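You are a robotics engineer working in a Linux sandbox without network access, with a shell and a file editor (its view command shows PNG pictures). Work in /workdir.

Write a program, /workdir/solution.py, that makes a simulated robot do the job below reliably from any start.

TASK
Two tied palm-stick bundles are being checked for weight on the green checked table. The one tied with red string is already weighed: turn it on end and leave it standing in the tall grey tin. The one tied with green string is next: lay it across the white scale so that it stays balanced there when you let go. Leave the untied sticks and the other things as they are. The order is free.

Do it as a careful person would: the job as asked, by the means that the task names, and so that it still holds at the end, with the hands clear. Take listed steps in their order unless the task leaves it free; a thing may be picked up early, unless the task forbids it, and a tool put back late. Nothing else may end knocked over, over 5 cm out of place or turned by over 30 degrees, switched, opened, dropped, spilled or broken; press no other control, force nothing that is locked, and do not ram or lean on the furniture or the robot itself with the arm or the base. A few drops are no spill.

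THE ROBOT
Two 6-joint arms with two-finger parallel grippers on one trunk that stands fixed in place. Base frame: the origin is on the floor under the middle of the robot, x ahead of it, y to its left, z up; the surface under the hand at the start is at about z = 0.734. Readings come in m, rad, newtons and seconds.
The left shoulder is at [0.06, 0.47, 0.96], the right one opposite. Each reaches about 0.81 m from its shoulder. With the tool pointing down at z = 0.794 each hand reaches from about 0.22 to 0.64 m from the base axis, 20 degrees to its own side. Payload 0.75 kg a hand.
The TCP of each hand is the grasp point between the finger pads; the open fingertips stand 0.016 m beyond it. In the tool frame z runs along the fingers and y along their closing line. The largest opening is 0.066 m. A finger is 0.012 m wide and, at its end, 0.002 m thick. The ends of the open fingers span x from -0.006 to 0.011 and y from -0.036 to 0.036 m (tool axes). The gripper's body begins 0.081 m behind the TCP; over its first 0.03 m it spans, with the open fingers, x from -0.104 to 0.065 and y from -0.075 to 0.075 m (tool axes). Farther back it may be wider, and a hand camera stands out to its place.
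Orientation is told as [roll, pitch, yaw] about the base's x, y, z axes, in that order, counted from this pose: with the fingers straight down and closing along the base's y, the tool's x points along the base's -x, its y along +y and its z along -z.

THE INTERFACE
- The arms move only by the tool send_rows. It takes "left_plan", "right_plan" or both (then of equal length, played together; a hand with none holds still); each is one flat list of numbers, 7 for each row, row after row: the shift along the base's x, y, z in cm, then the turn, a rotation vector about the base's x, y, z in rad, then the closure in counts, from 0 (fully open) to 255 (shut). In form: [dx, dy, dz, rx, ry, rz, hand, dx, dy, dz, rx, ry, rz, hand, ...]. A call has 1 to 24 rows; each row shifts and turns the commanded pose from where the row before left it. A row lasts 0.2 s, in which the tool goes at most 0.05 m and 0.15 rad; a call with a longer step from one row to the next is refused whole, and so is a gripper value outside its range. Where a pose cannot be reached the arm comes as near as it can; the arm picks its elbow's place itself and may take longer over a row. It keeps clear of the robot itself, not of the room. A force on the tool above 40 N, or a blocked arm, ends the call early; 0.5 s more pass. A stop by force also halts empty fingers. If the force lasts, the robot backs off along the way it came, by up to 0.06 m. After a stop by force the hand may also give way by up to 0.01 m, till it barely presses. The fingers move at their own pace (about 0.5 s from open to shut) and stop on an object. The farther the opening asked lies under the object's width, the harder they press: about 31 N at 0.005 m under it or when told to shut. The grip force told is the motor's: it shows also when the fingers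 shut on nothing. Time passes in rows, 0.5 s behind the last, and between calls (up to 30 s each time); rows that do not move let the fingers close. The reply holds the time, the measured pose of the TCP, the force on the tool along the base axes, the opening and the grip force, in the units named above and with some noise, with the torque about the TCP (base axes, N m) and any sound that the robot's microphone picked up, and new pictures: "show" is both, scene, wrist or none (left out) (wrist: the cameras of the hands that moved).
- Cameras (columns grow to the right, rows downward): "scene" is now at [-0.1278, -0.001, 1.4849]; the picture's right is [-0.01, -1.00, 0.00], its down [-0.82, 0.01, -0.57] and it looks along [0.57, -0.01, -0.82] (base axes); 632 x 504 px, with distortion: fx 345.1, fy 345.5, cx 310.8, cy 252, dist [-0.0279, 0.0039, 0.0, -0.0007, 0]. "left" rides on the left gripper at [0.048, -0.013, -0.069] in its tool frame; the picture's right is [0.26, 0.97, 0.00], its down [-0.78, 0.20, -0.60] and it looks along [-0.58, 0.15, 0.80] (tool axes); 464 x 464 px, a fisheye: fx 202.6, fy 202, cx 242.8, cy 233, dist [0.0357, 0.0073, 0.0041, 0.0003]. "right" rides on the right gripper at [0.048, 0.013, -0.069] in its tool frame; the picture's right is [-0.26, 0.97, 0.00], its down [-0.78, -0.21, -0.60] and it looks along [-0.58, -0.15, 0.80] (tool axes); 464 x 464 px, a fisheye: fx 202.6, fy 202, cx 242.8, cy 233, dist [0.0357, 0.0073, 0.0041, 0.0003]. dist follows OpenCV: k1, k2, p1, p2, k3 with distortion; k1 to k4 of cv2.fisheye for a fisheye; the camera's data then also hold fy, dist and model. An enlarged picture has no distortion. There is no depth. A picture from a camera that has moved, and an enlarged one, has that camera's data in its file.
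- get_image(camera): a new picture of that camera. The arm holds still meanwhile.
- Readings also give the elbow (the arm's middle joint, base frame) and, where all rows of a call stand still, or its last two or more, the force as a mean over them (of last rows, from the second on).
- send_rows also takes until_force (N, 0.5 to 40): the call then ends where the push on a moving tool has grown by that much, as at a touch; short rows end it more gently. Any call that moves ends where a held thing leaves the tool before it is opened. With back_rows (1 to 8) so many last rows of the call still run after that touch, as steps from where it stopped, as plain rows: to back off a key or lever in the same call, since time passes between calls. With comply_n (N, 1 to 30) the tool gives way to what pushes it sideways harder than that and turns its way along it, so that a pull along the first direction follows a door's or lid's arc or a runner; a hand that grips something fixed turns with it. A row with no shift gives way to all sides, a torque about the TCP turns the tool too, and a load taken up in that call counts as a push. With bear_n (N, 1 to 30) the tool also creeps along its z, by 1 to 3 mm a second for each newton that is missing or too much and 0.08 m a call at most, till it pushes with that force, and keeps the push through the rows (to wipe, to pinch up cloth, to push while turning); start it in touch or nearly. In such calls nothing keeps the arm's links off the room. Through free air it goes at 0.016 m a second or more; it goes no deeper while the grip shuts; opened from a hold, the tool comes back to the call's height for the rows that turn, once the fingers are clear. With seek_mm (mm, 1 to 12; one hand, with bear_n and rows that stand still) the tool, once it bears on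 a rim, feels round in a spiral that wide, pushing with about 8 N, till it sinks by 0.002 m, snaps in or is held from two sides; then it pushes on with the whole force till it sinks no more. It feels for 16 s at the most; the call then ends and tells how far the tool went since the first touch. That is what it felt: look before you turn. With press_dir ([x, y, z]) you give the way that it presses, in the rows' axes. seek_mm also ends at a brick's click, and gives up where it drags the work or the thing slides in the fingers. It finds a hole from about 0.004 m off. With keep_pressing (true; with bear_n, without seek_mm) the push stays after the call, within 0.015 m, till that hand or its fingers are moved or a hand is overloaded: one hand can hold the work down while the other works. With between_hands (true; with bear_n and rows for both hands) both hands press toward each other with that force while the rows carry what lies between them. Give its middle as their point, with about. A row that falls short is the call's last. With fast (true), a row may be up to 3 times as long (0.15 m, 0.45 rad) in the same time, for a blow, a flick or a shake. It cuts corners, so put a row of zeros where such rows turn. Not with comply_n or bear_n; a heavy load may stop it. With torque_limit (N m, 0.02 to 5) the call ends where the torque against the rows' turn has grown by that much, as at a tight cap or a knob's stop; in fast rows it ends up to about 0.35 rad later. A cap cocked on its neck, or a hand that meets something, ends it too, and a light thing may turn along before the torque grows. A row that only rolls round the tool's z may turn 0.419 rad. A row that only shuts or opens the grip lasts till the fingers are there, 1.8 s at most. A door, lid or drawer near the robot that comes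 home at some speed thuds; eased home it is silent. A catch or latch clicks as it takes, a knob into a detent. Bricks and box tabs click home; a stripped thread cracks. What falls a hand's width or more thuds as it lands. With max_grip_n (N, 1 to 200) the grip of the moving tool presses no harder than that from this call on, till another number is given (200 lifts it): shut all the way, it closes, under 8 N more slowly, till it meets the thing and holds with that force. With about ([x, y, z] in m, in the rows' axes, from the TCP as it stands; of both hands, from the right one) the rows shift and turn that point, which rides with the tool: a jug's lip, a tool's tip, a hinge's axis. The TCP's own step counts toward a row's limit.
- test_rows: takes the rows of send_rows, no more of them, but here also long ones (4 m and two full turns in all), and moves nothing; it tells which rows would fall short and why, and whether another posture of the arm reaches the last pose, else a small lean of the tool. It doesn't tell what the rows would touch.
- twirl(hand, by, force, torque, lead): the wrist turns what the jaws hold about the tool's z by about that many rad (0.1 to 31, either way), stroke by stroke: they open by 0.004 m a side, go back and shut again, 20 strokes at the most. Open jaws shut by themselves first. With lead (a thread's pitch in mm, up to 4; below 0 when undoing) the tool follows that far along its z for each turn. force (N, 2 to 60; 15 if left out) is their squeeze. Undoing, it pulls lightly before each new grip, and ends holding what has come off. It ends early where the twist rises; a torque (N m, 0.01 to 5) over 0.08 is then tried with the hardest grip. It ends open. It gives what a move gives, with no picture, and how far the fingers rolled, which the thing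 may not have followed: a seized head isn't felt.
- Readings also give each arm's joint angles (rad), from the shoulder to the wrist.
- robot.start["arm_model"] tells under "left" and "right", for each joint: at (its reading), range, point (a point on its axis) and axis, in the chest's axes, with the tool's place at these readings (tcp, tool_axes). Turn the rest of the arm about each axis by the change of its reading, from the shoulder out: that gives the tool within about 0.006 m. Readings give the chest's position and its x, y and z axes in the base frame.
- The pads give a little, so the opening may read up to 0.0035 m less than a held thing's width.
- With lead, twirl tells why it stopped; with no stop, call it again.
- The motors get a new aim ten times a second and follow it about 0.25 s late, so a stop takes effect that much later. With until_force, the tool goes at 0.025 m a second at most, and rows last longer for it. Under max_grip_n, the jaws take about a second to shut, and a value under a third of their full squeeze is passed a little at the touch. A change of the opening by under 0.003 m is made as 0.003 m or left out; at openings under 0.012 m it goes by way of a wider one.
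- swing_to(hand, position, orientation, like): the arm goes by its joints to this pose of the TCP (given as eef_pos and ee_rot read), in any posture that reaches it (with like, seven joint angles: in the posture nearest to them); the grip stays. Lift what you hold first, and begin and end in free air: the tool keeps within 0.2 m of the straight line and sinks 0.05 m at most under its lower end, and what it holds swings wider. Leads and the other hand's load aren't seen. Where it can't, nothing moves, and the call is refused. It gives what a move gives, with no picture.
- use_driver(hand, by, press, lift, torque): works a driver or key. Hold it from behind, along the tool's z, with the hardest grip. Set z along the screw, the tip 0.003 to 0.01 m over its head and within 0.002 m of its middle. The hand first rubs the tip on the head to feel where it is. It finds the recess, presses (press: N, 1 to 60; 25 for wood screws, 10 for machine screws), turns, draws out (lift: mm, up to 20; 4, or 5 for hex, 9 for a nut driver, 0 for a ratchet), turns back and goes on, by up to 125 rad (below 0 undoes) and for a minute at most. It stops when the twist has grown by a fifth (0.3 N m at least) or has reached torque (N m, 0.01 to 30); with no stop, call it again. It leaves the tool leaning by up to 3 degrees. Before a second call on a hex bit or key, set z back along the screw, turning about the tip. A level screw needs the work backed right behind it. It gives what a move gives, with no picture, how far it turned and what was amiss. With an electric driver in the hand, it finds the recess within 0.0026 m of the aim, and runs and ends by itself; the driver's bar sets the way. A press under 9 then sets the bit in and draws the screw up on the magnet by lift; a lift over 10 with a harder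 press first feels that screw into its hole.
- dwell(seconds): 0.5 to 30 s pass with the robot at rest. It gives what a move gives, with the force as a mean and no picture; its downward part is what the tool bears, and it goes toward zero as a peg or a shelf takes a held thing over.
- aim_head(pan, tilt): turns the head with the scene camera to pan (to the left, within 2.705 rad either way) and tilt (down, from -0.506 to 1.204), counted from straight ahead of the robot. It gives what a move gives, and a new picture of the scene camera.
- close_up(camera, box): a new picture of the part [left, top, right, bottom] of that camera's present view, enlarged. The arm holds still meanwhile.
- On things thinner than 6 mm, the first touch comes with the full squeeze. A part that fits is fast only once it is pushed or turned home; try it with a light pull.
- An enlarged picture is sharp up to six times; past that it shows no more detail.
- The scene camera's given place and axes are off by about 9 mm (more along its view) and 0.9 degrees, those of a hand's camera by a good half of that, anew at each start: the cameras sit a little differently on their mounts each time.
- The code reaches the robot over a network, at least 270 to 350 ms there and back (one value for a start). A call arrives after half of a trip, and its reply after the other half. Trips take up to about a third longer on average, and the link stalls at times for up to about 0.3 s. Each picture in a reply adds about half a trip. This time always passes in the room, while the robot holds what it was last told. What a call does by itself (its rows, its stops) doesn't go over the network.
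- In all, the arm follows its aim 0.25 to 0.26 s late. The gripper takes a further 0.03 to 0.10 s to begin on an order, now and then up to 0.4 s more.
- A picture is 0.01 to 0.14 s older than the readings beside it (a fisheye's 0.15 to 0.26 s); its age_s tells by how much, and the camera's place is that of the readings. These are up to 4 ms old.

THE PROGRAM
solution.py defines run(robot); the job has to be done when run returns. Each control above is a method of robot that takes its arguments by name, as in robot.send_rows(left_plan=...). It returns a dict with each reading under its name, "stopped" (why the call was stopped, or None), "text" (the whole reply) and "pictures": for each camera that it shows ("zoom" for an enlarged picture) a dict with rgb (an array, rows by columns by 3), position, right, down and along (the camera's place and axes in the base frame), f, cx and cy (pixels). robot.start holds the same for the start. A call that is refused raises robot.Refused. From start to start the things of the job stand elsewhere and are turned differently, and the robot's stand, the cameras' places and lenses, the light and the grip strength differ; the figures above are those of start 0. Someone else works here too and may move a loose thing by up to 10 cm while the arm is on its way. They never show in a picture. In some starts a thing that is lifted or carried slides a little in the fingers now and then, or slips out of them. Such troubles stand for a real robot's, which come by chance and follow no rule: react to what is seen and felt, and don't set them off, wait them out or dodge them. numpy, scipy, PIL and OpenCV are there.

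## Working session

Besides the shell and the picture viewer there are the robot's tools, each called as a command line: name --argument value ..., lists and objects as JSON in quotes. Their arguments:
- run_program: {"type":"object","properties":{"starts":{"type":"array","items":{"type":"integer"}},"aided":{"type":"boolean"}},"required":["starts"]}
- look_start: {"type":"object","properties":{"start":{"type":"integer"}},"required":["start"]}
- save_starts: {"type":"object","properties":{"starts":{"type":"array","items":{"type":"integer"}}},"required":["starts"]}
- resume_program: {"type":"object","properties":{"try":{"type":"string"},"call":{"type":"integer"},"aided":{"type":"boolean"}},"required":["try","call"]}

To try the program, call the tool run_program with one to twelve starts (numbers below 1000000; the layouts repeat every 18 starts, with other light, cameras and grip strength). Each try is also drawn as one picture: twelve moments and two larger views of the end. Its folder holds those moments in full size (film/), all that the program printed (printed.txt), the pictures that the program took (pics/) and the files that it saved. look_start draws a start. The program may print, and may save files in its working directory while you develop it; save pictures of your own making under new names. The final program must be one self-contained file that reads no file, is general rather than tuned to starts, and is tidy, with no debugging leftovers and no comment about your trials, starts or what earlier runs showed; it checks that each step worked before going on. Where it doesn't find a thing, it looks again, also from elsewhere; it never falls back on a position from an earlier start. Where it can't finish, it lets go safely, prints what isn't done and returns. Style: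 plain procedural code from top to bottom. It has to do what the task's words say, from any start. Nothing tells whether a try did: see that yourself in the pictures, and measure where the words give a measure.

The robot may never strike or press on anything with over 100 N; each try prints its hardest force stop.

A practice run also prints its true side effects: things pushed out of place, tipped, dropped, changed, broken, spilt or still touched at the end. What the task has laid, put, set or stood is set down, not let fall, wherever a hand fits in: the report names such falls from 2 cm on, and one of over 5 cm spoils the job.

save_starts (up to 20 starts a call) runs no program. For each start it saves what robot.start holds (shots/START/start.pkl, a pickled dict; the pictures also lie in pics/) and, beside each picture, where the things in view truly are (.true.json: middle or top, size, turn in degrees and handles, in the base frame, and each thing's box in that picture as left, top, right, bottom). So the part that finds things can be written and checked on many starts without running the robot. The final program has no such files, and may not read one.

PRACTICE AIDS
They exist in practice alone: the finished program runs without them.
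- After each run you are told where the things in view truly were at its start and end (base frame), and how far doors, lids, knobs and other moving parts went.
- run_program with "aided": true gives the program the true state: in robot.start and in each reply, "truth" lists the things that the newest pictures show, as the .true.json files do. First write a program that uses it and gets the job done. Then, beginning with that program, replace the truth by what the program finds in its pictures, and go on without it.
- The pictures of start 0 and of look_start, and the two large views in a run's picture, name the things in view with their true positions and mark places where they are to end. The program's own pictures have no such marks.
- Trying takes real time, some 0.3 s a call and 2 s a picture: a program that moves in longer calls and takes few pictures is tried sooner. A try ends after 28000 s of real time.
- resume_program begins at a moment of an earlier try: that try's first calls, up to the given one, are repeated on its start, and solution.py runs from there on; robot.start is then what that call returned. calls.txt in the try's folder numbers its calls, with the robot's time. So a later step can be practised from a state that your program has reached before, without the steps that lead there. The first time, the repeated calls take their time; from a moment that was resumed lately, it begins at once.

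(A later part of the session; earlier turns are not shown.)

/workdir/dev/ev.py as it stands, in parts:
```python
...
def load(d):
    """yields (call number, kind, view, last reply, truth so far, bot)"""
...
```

View /workdir/runs/028_start39010/film.png

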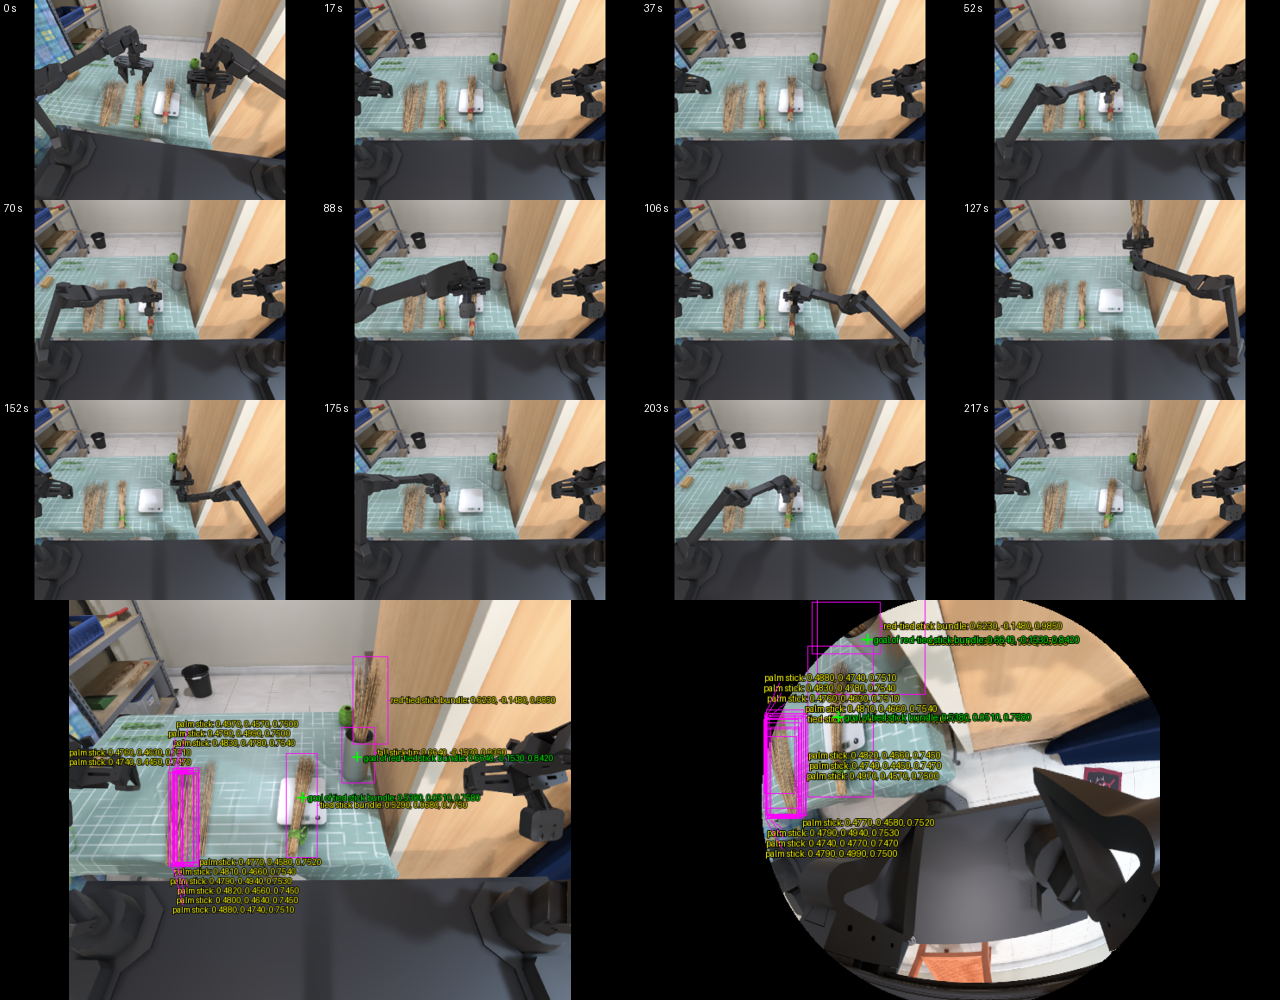

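run_program --starts '[44011,45003,46000,47012,48003,49013,50016,51016,52008,53012,54009,55003]'

```text
start 44011: the program ran to its end; ended at 193 s after 110 calls; force stops 0; side effects: none; picture: runs/029_start44011/film.png
truly, at the start (base frame, m): red-tied stick bundle middle [0.574, -0.1, 0.775], turned -90.0 degrees; tall stick tin middle [0.568, -0.29, 0.835], turned -133.0 degrees; tied stick bundle middle [0.526, 0.125, 0.759], turned -81.0 degrees; bundle scale pan top [0.538, -0.1, 0.758], turned -90.0 degrees; raffia tail middle [0.322, 0.049, 0.749]; bundle scale tare button middle [0.434, -0.155, 0.759], slid to -0.0 (shut 0.0, open 0.002); raffia tail middle [0.328, 0.118, 0.743]; raffia tail middle [0.418, 0.063, 0.748]; bundle scale middle [0.52, -0.1, 0.749], turned -90.0 degrees
truly, at the end (base frame, m): red-tied stick bundle middle [0.521, -0.29, 0.979], turned -93.0 degrees; tall stick tin middle [0.568, -0.29, 0.835], turned -133.0 degrees; tied stick bundle middle [0.517, -0.067, 0.775], turned -95.0 degrees; bundle scale pan top [0.538, -0.099, 0.758], turned -90.0 degrees; palm stick middle [0.479, 0.344, 0.753], turned -77.0 degrees; palm stick middle [0.478, 0.349, 0.75], turned -95.0 degrees; palm stick middle [0.468, 0.362, 0.745], turned -76.0 degrees; palm stick middle [0.471, 0.365, 0.749], turned -72.0 degrees; palm stick middle [0.477, 0.308, 0.752], turned -81.0 degrees; palm stick middle [0.481, 0.316, 0.754], turned -80.0 degrees; palm stick middle [0.483, 0.328, 0.754], turned -77.0 degrees; palm stick middle [0.474, 0.327, 0.747], turned -78.0 degrees; palm stick middle [0.484, 0.35, 0.748], turned -75.0 degrees; palm stick middle [0.476, 0.313, 0.751], turned -82.0 degrees; palm stick middle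 [0.488, 0.324, 0.751], turned -81.0 degrees; palm stick middle [0.487, 0.378, 0.746], turned -72.0 degrees
truly, parts that move: bundle scale tare button slides from 0 (shut) to 2 (open) mm: -0 at the start, -0 to -0 on the way, -0 at the end

start 45003: the program ran to its end; ended at 232 s after 141 calls; force stops 0; side effects: none; picture: runs/029_start45003/film.png
truly, at the start (base frame, m): red-tied stick bundle middle [0.574, -0.1, 0.775], turned -90.0 degrees; tall stick tin middle [0.508, -0.32, 0.836], turned -90.0 degrees; tied stick bundle middle [0.526, 0.125, 0.759], turned -81.0 degrees; bundle scale pan top [0.538, -0.1, 0.758], turned -90.0 degrees; raffia tail middle [0.322, 0.049, 0.749]; raffia tail middle [0.328, 0.118, 0.743]; raffia tail middle [0.418, 0.063, 0.748]; bundle scale tare button middle [0.434, -0.155, 0.759], slid to -0.0 (shut 0.0, open 0.002)
truly, at the end (base frame, m): red-tied stick bundle middle [0.46, -0.325, 0.98], turned -86.0 degrees; tall stick tin middle [0.508, -0.32, 0.836], turned -90.0 degrees; tied stick bundle middle [0.522, -0.078, 0.775], turned -89.0 degrees; bundle scale pan top [0.538, -0.1, 0.758], turned -90.0 degrees; palm stick middle [0.479, 0.344, 0.753], turned -77.0 degrees; palm stick middle [0.479, 0.349, 0.75], turned -95.0 degrees; palm stick middle [0.468, 0.362, 0.745], turned -76.0 degrees; palm stick middle [0.471, 0.365, 0.749], turned -72.0 degrees; palm stick middle [0.477, 0.308, 0.752], turned -81.0 degrees; palm stick middle [0.481, 0.316, 0.754], turned -80.0 degrees; palm stick middle [0.483, 0.328, 0.754], turned -77.0 degrees; palm stick middle [0.474, 0.327, 0.747], turned -78.0 degrees; palm stick middle [0.484, 0.35, 0.748], turned -75.0 degrees; palm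 stick middle [0.476, 0.313, 0.751], turned -82.0 degrees; palm stick middle [0.488, 0.324, 0.751], turned -81.0 degrees; palm stick middle [0.487, 0.378, 0.746], turned -72.0 degrees
truly, parts that move: bundle scale tare button slides from 0 (shut) to 2 (open) mm: -0 at the start, -0 to -0 on the way, -0 at the end

start 46000: the program ran to its end; ended at 209 s after 121 calls; force stops 0; side effects: none; picture: runs/029_start46000/film.png
truly, at the start (base frame, m): red-tied stick bundle middle [0.574, -0.1, 0.775], turned -90.0 degrees; tall stick tin middle [0.545, -0.264, 0.835], turned -5.0 degrees; tied stick bundle middle [0.526, 0.125, 0.759], turned -81.0 degrees; bundle scale pan top [0.538, -0.1, 0.758], turned -90.0 degrees; raffia tail middle [0.322, 0.049, 0.749]; raffia tail middle [0.328, 0.118, 0.743]; bundle scale tare button middle [0.434, -0.155, 0.759], slid to -0.0 (shut 0.0, open 0.002); raffia tail middle [0.418, 0.063, 0.748]; bundle scale middle [0.52, -0.1, 0.749], turned -90.0 degrees
truly, at the end (base frame, m): red-tied stick bundle middle [0.498, -0.251, 0.978], turned -105.0 degrees; tall stick tin middle [0.545, -0.263, 0.835], turned -4.0 degrees; tied stick bundle middle [0.507, -0.061, 0.775], turned -92.0 degrees; bundle scale pan top [0.538, -0.1, 0.758], turned -90.0 degrees; palm stick middle [0.479, 0.344, 0.753], turned -77.0 degrees; palm stick middle [0.479, 0.349, 0.75], turned -95.0 degrees; palm stick middle [0.468, 0.362, 0.745], turned -76.0 degrees; palm stick middle [0.471, 0.365, 0.749], turned -72.0 degrees; palm stick middle [0.481, 0.316, 0.754], turned -80.0 degrees; palm stick middle [0.477, 0.308, 0.752], turned -81.0 degrees; palm stick middle [0.483, 0.328, 0.754], turned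 -77.0 degrees; palm stick middle [0.474, 0.327, 0.747], turned -78.0 degrees; palm stick middle [0.484, 0.35, 0.748], turned -75.0 degrees; palm stick middle [0.476, 0.313, 0.751], turned -82.0 degrees; palm stick middle [0.474, 0.388, 0.742], turned -69.0 degrees; palm stick middle [0.487, 0.378, 0.746], turned -72.0 degrees
truly, parts that move: bundle scale tare button slides from 0 (shut) to 2 (open) mm: -0 at the start, -0 to -0 on the way, -0 at the end

start 47012: the program ran to its end; ended at 199 s after 124 calls; force stops 0; side effects: none; picture: runs/029_start47012/film.png
truly, at the start (base frame, m): red-tied stick bundle middle [0.574, -0.05, 0.775], turned -90.0 degrees; tall stick tin middle [0.516, -0.222, 0.835], turned -58.0 degrees; tied stick bundle middle [0.526, 0.175, 0.759], turned -81.0 degrees; bundle scale pan top [0.538, -0.05, 0.758], turned -90.0 degrees; raffia tail middle [0.322, 0.099, 0.749]; raffia tail middle [0.328, 0.168, 0.743]; bundle scale tare button middle [0.434, -0.105, 0.759], slid to -0.0 (shut 0.0, open 0.002); raffia tail middle [0.418, 0.113, 0.748]; bundle scale middle [0.52, -0.05, 0.749], turned -90.0 degrees
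truly, at the end (base frame, m): red-tied stick bundle middle [0.47, -0.216, 0.979], turned -97.0 degrees; tall stick tin middle [0.516, -0.222, 0.835], turned -58.0 degrees; tied stick bundle middle [0.524, -0.035, 0.775], turned -91.0 degrees; bundle scale pan top [0.538, -0.049, 0.758], turned -90.0 degrees; palm stick middle [0.479, 0.394, 0.753], turned -77.0 degrees; palm stick middle [0.477, 0.358, 0.752], turned -81.0 degrees; palm stick middle [0.481, 0.366, 0.754], turned -80.0 degrees; palm stick middle [0.478, 0.399, 0.75], turned -95.0 degrees; palm stick middle [0.483, 0.378, 0.754], turned -77.0 degrees; palm stick middle [0.468, 0.412, 0.745], turned -76.0 degrees; palm stick middle [0.474, 0.377, 0.747], turned -78.0 degrees; palm stick middle [0.476, 0.363, 0.751], turned -82.0 degrees; palm stick middle [0.471, 0.415, 0.749], turned -72.0 degrees; palm stick middle [0.488, 0.374, 0.751], turned -81.0 degrees; palm stick middle [0.473, 0.345, 0.747], turned -81.0 degrees; palm stick middle [0.48, 0.364, 0.745], turned -80.0 degrees
truly, parts that move: bundle scale tare button slides from 0 (shut) to 2 (open) mm: -0 at the start, -0 to -0 on the way, -0 at the end

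start 48003: the program ran to its end; ended at 202 s after 117 calls; force stops 0; side effects: none; picture: runs/029_start48003/film.png
truly, at the start (base frame, m): red-tied stick bundle middle [0.574, -0.1, 0.775], turned -90.0 degrees; tall stick tin middle [0.59, -0.316, 0.836], turned 66.0 degrees; tied stick bundle middle [0.501, 0.083, 0.759], turned -91.0 degrees; bundle scale pan top [0.538, -0.1, 0.758], turned -90.0 degrees; raffia tail middle [0.294, 0.054, 0.738]; raffia tail middle [0.305, 0.109, 0.743]; raffia tail middle [0.384, 0.04, 0.748]; bundle scale tare button middle [0.434, -0.155, 0.759], slid to -0.0 (shut 0.0, open 0.002)
truly, at the end (base frame, m): red-tied stick bundle middle [0.549, -0.322, 0.985], turned -99.0 degrees; tall stick tin middle [0.589, -0.316, 0.836], turned 66.0 degrees; tied stick bundle middle [0.509, -0.066, 0.775], turned -89.0 degrees; bundle scale pan top [0.538, -0.1, 0.758], turned -90.0 degrees; palm stick middle [0.479, 0.344, 0.753], turned -77.0 degrees; palm stick middle [0.478, 0.349, 0.75], turned -95.0 degrees; palm stick middle [0.468, 0.362, 0.745], turned -76.0 degrees; palm stick middle [0.471, 0.365, 0.749], turned -72.0 degrees; palm stick middle [0.481, 0.316, 0.754], turned -80.0 degrees; palm stick middle [0.477, 0.308, 0.752], turned -81.0 degrees; palm stick middle [0.483, 0.328, 0.754], turned -77.0 degrees; palm stick middle [0.474, 0.327, 0.747], turned -78.0 degrees; palm stick middle [0.484, 0.35, 0.748], turned -75.0 degrees; palm stick middle [0.476, 0.313, 0.751], turned -82.0 degrees; palm stick middle [0.488, 0.324, 0.751], turned -81.0 degrees; palm stick middle [0.487, 0.378, 0.746], turned -72.0 degrees
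truly, parts that move: bundle scale tare button slides from 0 (shut) to 2 (open) mm: -0 at the start, -0 to -0 on the way, -0 at the end

start 49013: the program ran to its end; ended at 211 s after 120 calls; force stops 0; side effects: none; picture: runs/029_start49013/film.png
truly, at the start (base frame, m): red-tied stick bundle middle [0.574, -0.05, 0.775], turned -90.0 degrees; tall stick tin middle [0.533, -0.232, 0.835], turned 85.0 degrees; tied stick bundle middle [0.526, 0.175, 0.759], turned -81.0 degrees; bundle scale pan top [0.538, -0.05, 0.758], turned -90.0 degrees; bundle scale tare button middle [0.434, -0.105, 0.759], slid to -0.0 (shut 0.0, open 0.002); raffia tail middle [0.322, 0.099, 0.749]; raffia tail middle [0.328, 0.168, 0.743]; raffia tail middle [0.418, 0.113, 0.748]; bundle scale middle [0.52, -0.05, 0.749], turned -90.0 degrees
truly, at the end (base frame, m): red-tied stick bundle middle [0.49, -0.229, 0.983], turned -104.0 degrees; tall stick tin middle [0.533, -0.232, 0.835], turned 85.0 degrees; tied stick bundle middle [0.525, -0.027, 0.775], turned -92.0 degrees; bundle scale pan top [0.538, -0.05, 0.758], turned -90.0 degrees; palm stick middle [0.479, 0.394, 0.753], turned -77.0 degrees; palm stick middle [0.477, 0.358, 0.752], turned -81.0 degrees; palm stick middle [0.481, 0.366, 0.754], turned -80.0 degrees; palm stick middle [0.479, 0.399, 0.75], turned -95.0 degrees; palm stick middle [0.483, 0.378, 0.754], turned -77.0 degrees; palm stick middle [0.474, 0.377, 0.747], turned -78.0 degrees; palm stick middle [0.468, 0.412, 0.745], turned -76.0 degrees; palm stick middle [0.476, 0.363, 0.751], turned -82.0 degrees; palm stick middle [0.471, 0.415, 0.749], turned -72.0 degrees; palm stick middle [0.474, 0.345, 0.747],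 turned -81.0 degrees; palm stick middle [0.488, 0.374, 0.751], turned -81.0 degrees; palm stick middle [0.48, 0.364, 0.745], turned -80.0 degrees
truly, parts that move: bundle scale tare button slides from 0 (shut) to 2 (open) mm: -0 at the start, -0 to -0 on the way, -0 at the end

start 50016: the program ran to its end; ended at 185 s after 110 calls; force stops 0; side effects: none; picture: runs/029_start50016/film.png
truly, at the start (base frame, m): red-tied stick bundle middle [0.574, -0.05, 0.775], turned -90.0 degrees; tall stick tin middle [0.479, -0.217, 0.835], turned -29.0 degrees; tied stick bundle middle [0.526, 0.175, 0.759], turned -81.0 degrees; bundle scale pan top [0.538, -0.05, 0.758], turned -90.0 degrees; raffia tail middle [0.322, 0.099, 0.749]; raffia tail middle [0.328, 0.168, 0.743]; raffia tail middle [0.418, 0.113, 0.748]
truly, at the end (base frame, m): red-tied stick bundle middle [0.433, -0.203, 0.979], turned -106.0 degrees; tall stick tin middle [0.479, -0.217, 0.835], turned -29.0 degrees; tied stick bundle middle [0.521, -0.035, 0.775], turned -88.0 degrees; bundle scale pan top [0.538, -0.05, 0.758], turned -90.0 degrees; palm stick middle [0.479, 0.394, 0.753], turned -77.0 degrees; palm stick middle [0.477, 0.358, 0.752], turned -81.0 degrees; palm stick middle [0.479, 0.399, 0.75], turned -95.0 degrees; palm stick middle [0.481, 0.366, 0.754], turned -80.0 degrees; palm stick middle [0.483, 0.378, 0.754], turned -77.0 degrees; palm stick middle [0.468, 0.412, 0.745], turned -76.0 degrees; palm stick middle [0.471, 0.415, 0.749], turned -72.0 degrees; palm stick middle [0.474, 0.377, 0.747], turned -78.0 degrees; palm stick middle [0.476, 0.363, 0.751], turned -82.0 degrees; palm stick middle [0.488, 0.374, 0.751], turned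 -81.0 degrees; palm stick middle [0.474, 0.345, 0.747], turned -81.0 degrees; palm stick middle [0.484, 0.4, 0.748], turned -75.0 degrees
truly, parts that move: bundle scale tare button slides from 0 (shut) to 2 (open) mm: -0 at the start, -0 to -0 on the way, -0 at the end

start 51016: the program ran to its end; ended at 235 s after 140 calls; force stops 0; side effects: none; picture: runs/029_start51016/film.png
truly, at the start (base frame, m): red-tied stick bundle middle [0.574, 0.05, 0.775], turned -90.0 degrees; tall stick tin middle [0.664, -0.153, 0.835], turned -66.0 degrees; tied stick bundle middle [0.526, 0.275, 0.759], turned -81.0 degrees; bundle scale pan top [0.538, 0.05, 0.758], turned -90.0 degrees; raffia tail middle [0.322, 0.199, 0.749]; raffia tail middle [0.328, 0.268, 0.743]; raffia tail middle [0.418, 0.213, 0.748]; bundle scale tare button middle [0.434, -0.005, 0.759], slid to -0.0 (shut 0.0, open 0.002)
truly, at the end (base frame, m): red-tied stick bundle middle [0.623, -0.152, 0.985], turned -102.0 degrees; tall stick tin middle [0.664, -0.153, 0.835], turned -66.0 degrees; tied stick bundle middle [0.537, 0.065, 0.775], turned -95.0 degrees; bundle scale pan top [0.538, 0.051, 0.758], turned -90.0 degrees; palm stick middle [0.477, 0.458, 0.752], turned -81.0 degrees; palm stick middle [0.481, 0.466, 0.754], turned -80.0 degrees; palm stick middle [0.473, 0.445, 0.747], turned -81.0 degrees; palm stick middle [0.479, 0.494, 0.753], turned -77.0 degrees; palm stick middle [0.476, 0.463, 0.751], turned -82.0 degrees; palm stick middle [0.483, 0.478, 0.754], turned -77.0 degrees; palm stick middle [0.482, 0.456, 0.745], turned -82.0 degrees; palm stick middle [0.48, 0.464, 0.745], turned -80.0 degrees; palm stick middle [0.474, 0.477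, 0.747], turned -78.0 degrees; palm stick middle [0.478, 0.499, 0.75], turned -95.0 degrees; palm stick middle [0.497, 0.458, 0.75], turned -83.0 degrees; palm stick middle [0.488, 0.474, 0.751], turned -81.0 degrees
truly, parts that move: bundle scale tare button slides from 0 (shut) to 2 (open) mm: -0 at the start, -0 to -0 on the way, -0 at the end

start 52008: the program ran to its end; ended at 241 s after 138 calls; force stops 0; side effects: none; picture: runs/029_start52008/film.png
truly, at the start (base frame, m): red-tied stick bundle middle [0.574, -0.05, 0.775], turned -90.0 degrees; tall stick tin middle [0.722, -0.24, 0.835], turned -6.0 degrees; tied stick bundle middle [0.571, 0.138, 0.759], turned -88.0 degrees; bundle scale pan top [0.538, -0.05, 0.758], turned -90.0 degrees; raffia tail middle [0.359, 0.089, 0.749]; raffia tail middle [0.375, 0.157, 0.743]; raffia tail middle [0.456, 0.091, 0.748]; bundle scale middle [0.52, -0.05, 0.749], turned -90.0 degrees
truly, at the end (base frame, m): red-tied stick bundle middle [0.675, -0.248, 0.978], turned -82.0 degrees; tall stick tin middle [0.722, -0.24, 0.835], turned -6.0 degrees; tied stick bundle middle [0.522, -0.031, 0.775], turned -92.0 degrees; bundle scale pan top [0.538, -0.05, 0.758], turned -90.0 degrees; palm stick middle [0.479, 0.394, 0.753], turned -77.0 degrees; palm stick middle [0.477, 0.358, 0.752], turned -81.0 degrees; palm stick middle [0.481, 0.366, 0.754], turned -80.0 degrees; palm stick middle [0.478, 0.399, 0.75], turned -95.0 degrees; palm stick middle [0.483, 0.378, 0.754], turned -77.0 degrees; palm stick middle [0.468, 0.412, 0.745], turned -76.0 degrees; palm stick middle [0.474, 0.377, 0.747], turned -78.0 degrees; palm stick middle [0.471, 0.415, 0.749], turned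 -72.0 degrees; palm stick middle [0.476, 0.363, 0.751], turned -82.0 degrees; palm stick middle [0.488, 0.374, 0.751], turned -81.0 degrees; palm stick middle [0.473, 0.345, 0.747], turned -81.0 degrees; palm stick middle [0.48, 0.364, 0.745], turned -80.0 degrees
truly, parts that move: bundle scale tare button slides from 0 (shut) to 2 (open) mm: -0 at the start, -0 to -0 on the way, -0 at the end

start 53012: the program ran to its end; ended at 195 s after 113 calls; force stops 0; side effects: none; picture: runs/029_start53012/film.png
truly, at the start (base frame, m): red-tied stick bundle middle [0.574, -0.1, 0.775], turned -90.0 degrees; tall stick tin middle [0.485, -0.268, 0.835], turned -29.0 degrees; tied stick bundle middle [0.526, 0.125, 0.759], turned -81.0 degrees; bundle scale pan top [0.538, -0.1, 0.758], turned -90.0 degrees; raffia tail middle [0.322, 0.049, 0.749]; raffia tail middle [0.328, 0.118, 0.743]; raffia tail middle [0.418, 0.063, 0.748]; bundle scale tare button middle [0.434, -0.155, 0.759], slid to -0.0 (shut 0.0, open 0.002); bundle scale middle [0.52, -0.1, 0.749], turned -90.0 degrees
truly, at the end (base frame, m): red-tied stick bundle middle [0.439, -0.278, 0.98], turned -79.0 degrees; tall stick tin middle [0.485, -0.268, 0.835], turned -29.0 degrees; tied stick bundle middle [0.514, -0.078, 0.775], turned -98.0 degrees; bundle scale pan top [0.538, -0.099, 0.758], turned -90.0 degrees; palm stick middle [0.479, 0.344, 0.753], turned -77.0 degrees; palm stick middle [0.478, 0.349, 0.75], turned -95.0 degrees; palm stick middle [0.471, 0.365, 0.749], turned -72.0 degrees; palm stick middle [0.468, 0.362, 0.745], turned -76.0 degrees; palm stick middle [0.477, 0.308, 0.752], turned -81.0 degrees; palm stick middle [0.481, 0.316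, 0.754], turned -80.0 degrees; palm stick middle [0.483, 0.328, 0.754], turned -77.0 degrees; palm stick middle [0.474, 0.327, 0.747], turned -78.0 degrees; palm stick middle [0.484, 0.35, 0.748], turned -75.0 degrees; palm stick middle [0.476, 0.313, 0.751], turned -82.0 degrees; palm stick middle [0.488, 0.324, 0.751], turned -81.0 degrees; palm stick middle [0.487, 0.378, 0.746], turned -72.0 degrees
truly, parts that move: bundle scale tare button slides from 0 (shut) to 2 (open) mm: -0 at the start, -0 to -0 on the way, -0 at the end

start 54009: the program ran to its end; ended at 199 s after 121 calls; force stops 0; side effects: none; picture: runs/029_start54009/film.png
truly, at the start (base frame, m): red-tied stick bundle middle [0.574, -0.1, 0.775], turned -90.0 degrees; tall stick tin middle [0.503, -0.287, 0.835], turned -13.0 degrees; tied stick bundle middle [0.526, 0.125, 0.759], turned -81.0 degrees; bundle scale pan top [0.538, -0.1, 0.758], turned -90.0 degrees; raffia tail middle [0.322, 0.049, 0.749]; raffia tail middle [0.328, 0.118, 0.743]; bundle scale tare button middle [0.434, -0.155, 0.759], slid to -0.0 (shut 0.0, open 0.002); raffia tail middle [0.418, 0.063, 0.748]; bundle scale middle [0.52, -0.1, 0.749], turned -90.0 degrees
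truly, at the end (base frame, m): red-tied stick bundle middle [0.456, -0.281, 0.979], turned -95.0 degrees; tall stick tin middle [0.503, -0.287, 0.835], turned -13.0 degrees; tied stick bundle middle [0.518, -0.075, 0.775], turned -93.0 degrees; bundle scale pan top [0.538, -0.1, 0.758], turned -90.0 degrees; palm stick middle [0.479, 0.344, 0.753], turned -77.0 degrees; palm stick middle [0.478, 0.349, 0.75], turned -95.0 degrees; palm stick middle [0.468, 0.362, 0.745], turned -76.0 degrees; palm stick middle [0.471, 0.365, 0.749], turned -72.0 degrees; palm stick middle [0.477, 0.308, 0.752], turned -81.0 degrees; palm stick middle [0.481, 0.316, 0.754], turned -80.0 degrees; palm stick middle [0.483, 0.328, 0.754], turned -77.0 degrees; palm stick middle [0.474, 0.327, 0.747], turned -78.0 degrees; palm stick middle [0.484, 0.35, 0.748], turned -75.0 degrees; palm stick middle [0.476, 0.313, 0.751], turned -82.0 degrees; palm stick middle [0.488, 0.324, 0.751], turned -81.0 degrees; palm stick middle [0.494, 0.361, 0.748], turned -74.0 degrees
truly, parts that move: bundle scale tare button slides from 0 (shut) to 2 (open) mm: -0 at the start, -0 to -0 on the way, -0 at the end

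start 55003: the program ran to its end; ended at 228 s after 138 calls; force stops 0; side effects: none; picture: runs/029_start55003/film.png
truly, at the start (base frame, m): red-tied stick bundle middle [0.574, -0.05, 0.775], turned -90.0 degrees; tall stick tin middle [0.548, -0.252, 0.835], turned -70.0 degrees; tied stick bundle middle [0.526, 0.175, 0.759], turned -81.0 degrees; bundle scale pan top [0.538, -0.05, 0.758], turned -90.0 degrees; raffia tail middle [0.322, 0.099, 0.749]; raffia tail middle [0.328, 0.168, 0.743]; bundle scale tare button middle [0.434, -0.105, 0.759], slid to -0.0 (shut 0.0, open 0.002); raffia tail middle [0.418, 0.113, 0.748]; bundle scale middle [0.52, -0.05, 0.749], turned -90.0 degrees
truly, at the end (base frame, m): red-tied stick bundle middle [0.504, -0.248, 0.982], turned -107.0 degrees; tall stick tin middle [0.548, -0.252, 0.835], turned -70.0 degrees; tied stick bundle middle [0.525, -0.041, 0.775], turned -94.0 degrees; bundle scale pan top [0.537, -0.049, 0.758], turned -90.0 degrees; palm stick middle [0.479, 0.394, 0.753], turned -77.0 degrees; palm stick middle [0.477, 0.358, 0.752], turned -81.0 degrees; palm stick middle [0.479, 0.399, 0.75], turned -95.0 degrees; palm stick middle [0.481, 0.366, 0.754], turned -80.0 degrees; palm stick middle [0.483, 0.378, 0.754], turned -77.0 degrees; palm stick middle [0.468, 0.412, 0.745], turned -76.0 degrees; palm stick middle [0.471, 0.415, 0.749], turned -72.0 degrees; palm stick middle [0.474, 0.377, 0.747], turned -78.0 degrees; palm stick middle [0.476, 0.363, 0.751], turned -82.0 degrees; palm stick middle [0.488, 0.374, 0.751], turned -81.0 degrees; palm stick middle [0.474, 0.345, 0.747], turned -81.0 degrees; palm stick middle [0.484, 0.4, 0.748], turned -75.0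 degrees
truly, parts that move: bundle scale tare button slides from 0 (shut) to 2 (open) mm: -0 at the start, -0 to -0 on the way, -0 at the end
```

```bash
cd /workdir/runs; for d in 029_*; do echo -n "$d p=$(wc -c < $d/printed.txt) : "; awk '{c=$4; if(c=="send_rows") s=s "."; else if(c=="get_image") s=s "i"; else if(c=="close_up") s=s "H"} END{print s}' $d/calls.txt; done
cd /workdir/dev; python3 - <<'E'
import pickle,glob
for d in sorted(glob.glob('/workdir/runs/014_*')):
    T={}
    for name,kw,r in pickle.load(open(d+'/log.pkl','rb')):
        if name!='note':
            for t in r.get('truth',[]): T[t['name']]=t
    b=T['red-tied stick bundle']; g=T['tied stick bundle']; print(d[-11:],b['centre'][2],b['tilt'],b['foot_top_z'],'green',g['tilt'],g['foot_top_z'])
E
cmp /workdir/solution.py /workdir/runs/029_start55003/solution.py && cmp /workdir/solution.py /workdir/runs/028_start32016/solution.py && echo same; grep -n "^import\|^from" /workdir/solution.py; grep -n "#" /workdir/solution.py | cut -c1-150
```

```text
029_start44011 p=0 : ......H..i.i.i...................H..i.i.i......i..i.i...i.i.i.i............H..i.i.i......H..............H
029_start45003 p=0 : ......H..i.i......H..i.i.i....................H..i.i.......H..i.i...i.......i...i...i.i.i.i.............H..i.i.i.......H.............H
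029_start46000 p=0 : ......H..i.i......H..i.i..i..................H..i.i.i.....i..i..i..i.i.i............H..i..i.i.......H.............H
029_start47012 p=0 : ......H..i.i......H..i.i.i...................H..i.i.i.....i...i....i.i.i.i.............H..i.i.i.......H..............H
029_start48003 p=0 : ......H..i.i......H..i.i.i..................H..i.i.i.....i..i..i.i.i.i...........H..i.i.i......H..............H
029_start49013 p=0 : ......H..i.i......H..i.i.i..................H..i.i.i.....i..i..i..i.i.i.............H..i.i.i.......H.............H
029_start50016 p=0 : ......H..i.i.i....................H..i.i.i......i...i....i.i.i.i............H..i.i.i......H.............H
029_start51016 p=0 : ......H..i.i......H..i.i.i......................H..i.i.......H..i.i..i......i...i..i.i.i.i.............H..i.i.i........H............H
029_start52008 p=0 : ......H..i.i.i...................H..i.i......H..i.i.i.......i..i.i...i..i.i.i.............H..i.i......H..i.i.i......H.............H
029_start53012 p=0 : ......H..i.i.i.....................H..i.i.i.......i..i..i.i.i.i.............H..i..i..i......H..............H
029_start54009 p=0 : ......H..i.i.i...................H..i.i.i......i..i...i.i.i.i...........H..i.i......H..i.i.i.......H..............H
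029_start55003 p=0 : ......H..i..i.......H..i.i.i...................H..i.i.i.....i..i..i.i.i.i.............H..i.i......H..i.i.i.........H..............H
014_start21 0.98 107 [0.741, 1.219] green 0 [0.754, 0.796]
014_start22 0.985 100 [0.741, 1.228] green 0 [0.754, 0.796]
014_start23 0.978 109 [0.744, 1.212] green 0 [0.754, 0.796]
014_start26 0.978 109 [0.743, 1.213] green 0 [0.754, 0.796]
014_start27 0.984 101 [0.743, 1.226] green 0 [0.754, 0.796]
014_start31 0.978 109 [0.744, 1.213] green 0 [0.754, 0.796]
014_start32 0.983 103 [0.742, 1.224] green 0 [0.754, 0.796]
014_start33 0.985 99 [0.741, 1.23] green 0 [0.754, 0.796]
014_start34 0.978 109 [0.744, 1.213] green 0 [0.754, 0.796]
014_start35 0.978 109 [0.743, 1.212] green 0 [0.754, 0.796]
same
6:import cv2
7:import numpy as np
8:from scipy.ndimage import map_coordinates
9:from scipy.optimize import least_squares, minimize
10:from scipy.spatial.transform import Rotation
15:# The things, in metres. Places on a bundle are counted from its butt.
31:# The arms, and the hand in its tool frame.
48:# Least and greatest grasp (place on the bundle, pitch, roll) for each job.
53:# The tin is light: a bundle that falls across it tips it. So the bundle is let go leaning well
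54:# toward the robot, with its shaft almost on the rim.
59:# ---------------------------------------------------------------- geometry
108:# ---------------------------------------------------------------- seeing
261:    # How far the guess may be off at its place `anchor`: along, across, up, in slope, heading and width.
349:    # A short arc alone must not outscore the share of the rim that ought to show.
377:# ---------------------------------------------------------------- moving and looking
481:# ---------------------------------------------------------------- planning
577:# ---------------------------------------------------------------- finding the things
644:# ---------------------------------------------------------------- handling
698:    # A hand that is truly tilted sees the bundle drift as it sinks, and the rest of the way adds to that.
803:            # The tin seems to drift as the wrist sinks, by as much as the hand is truly tilted.
857:    # Where the red bundle lies awkwardly for the right hand, it is first laid nearer on the scale.
```

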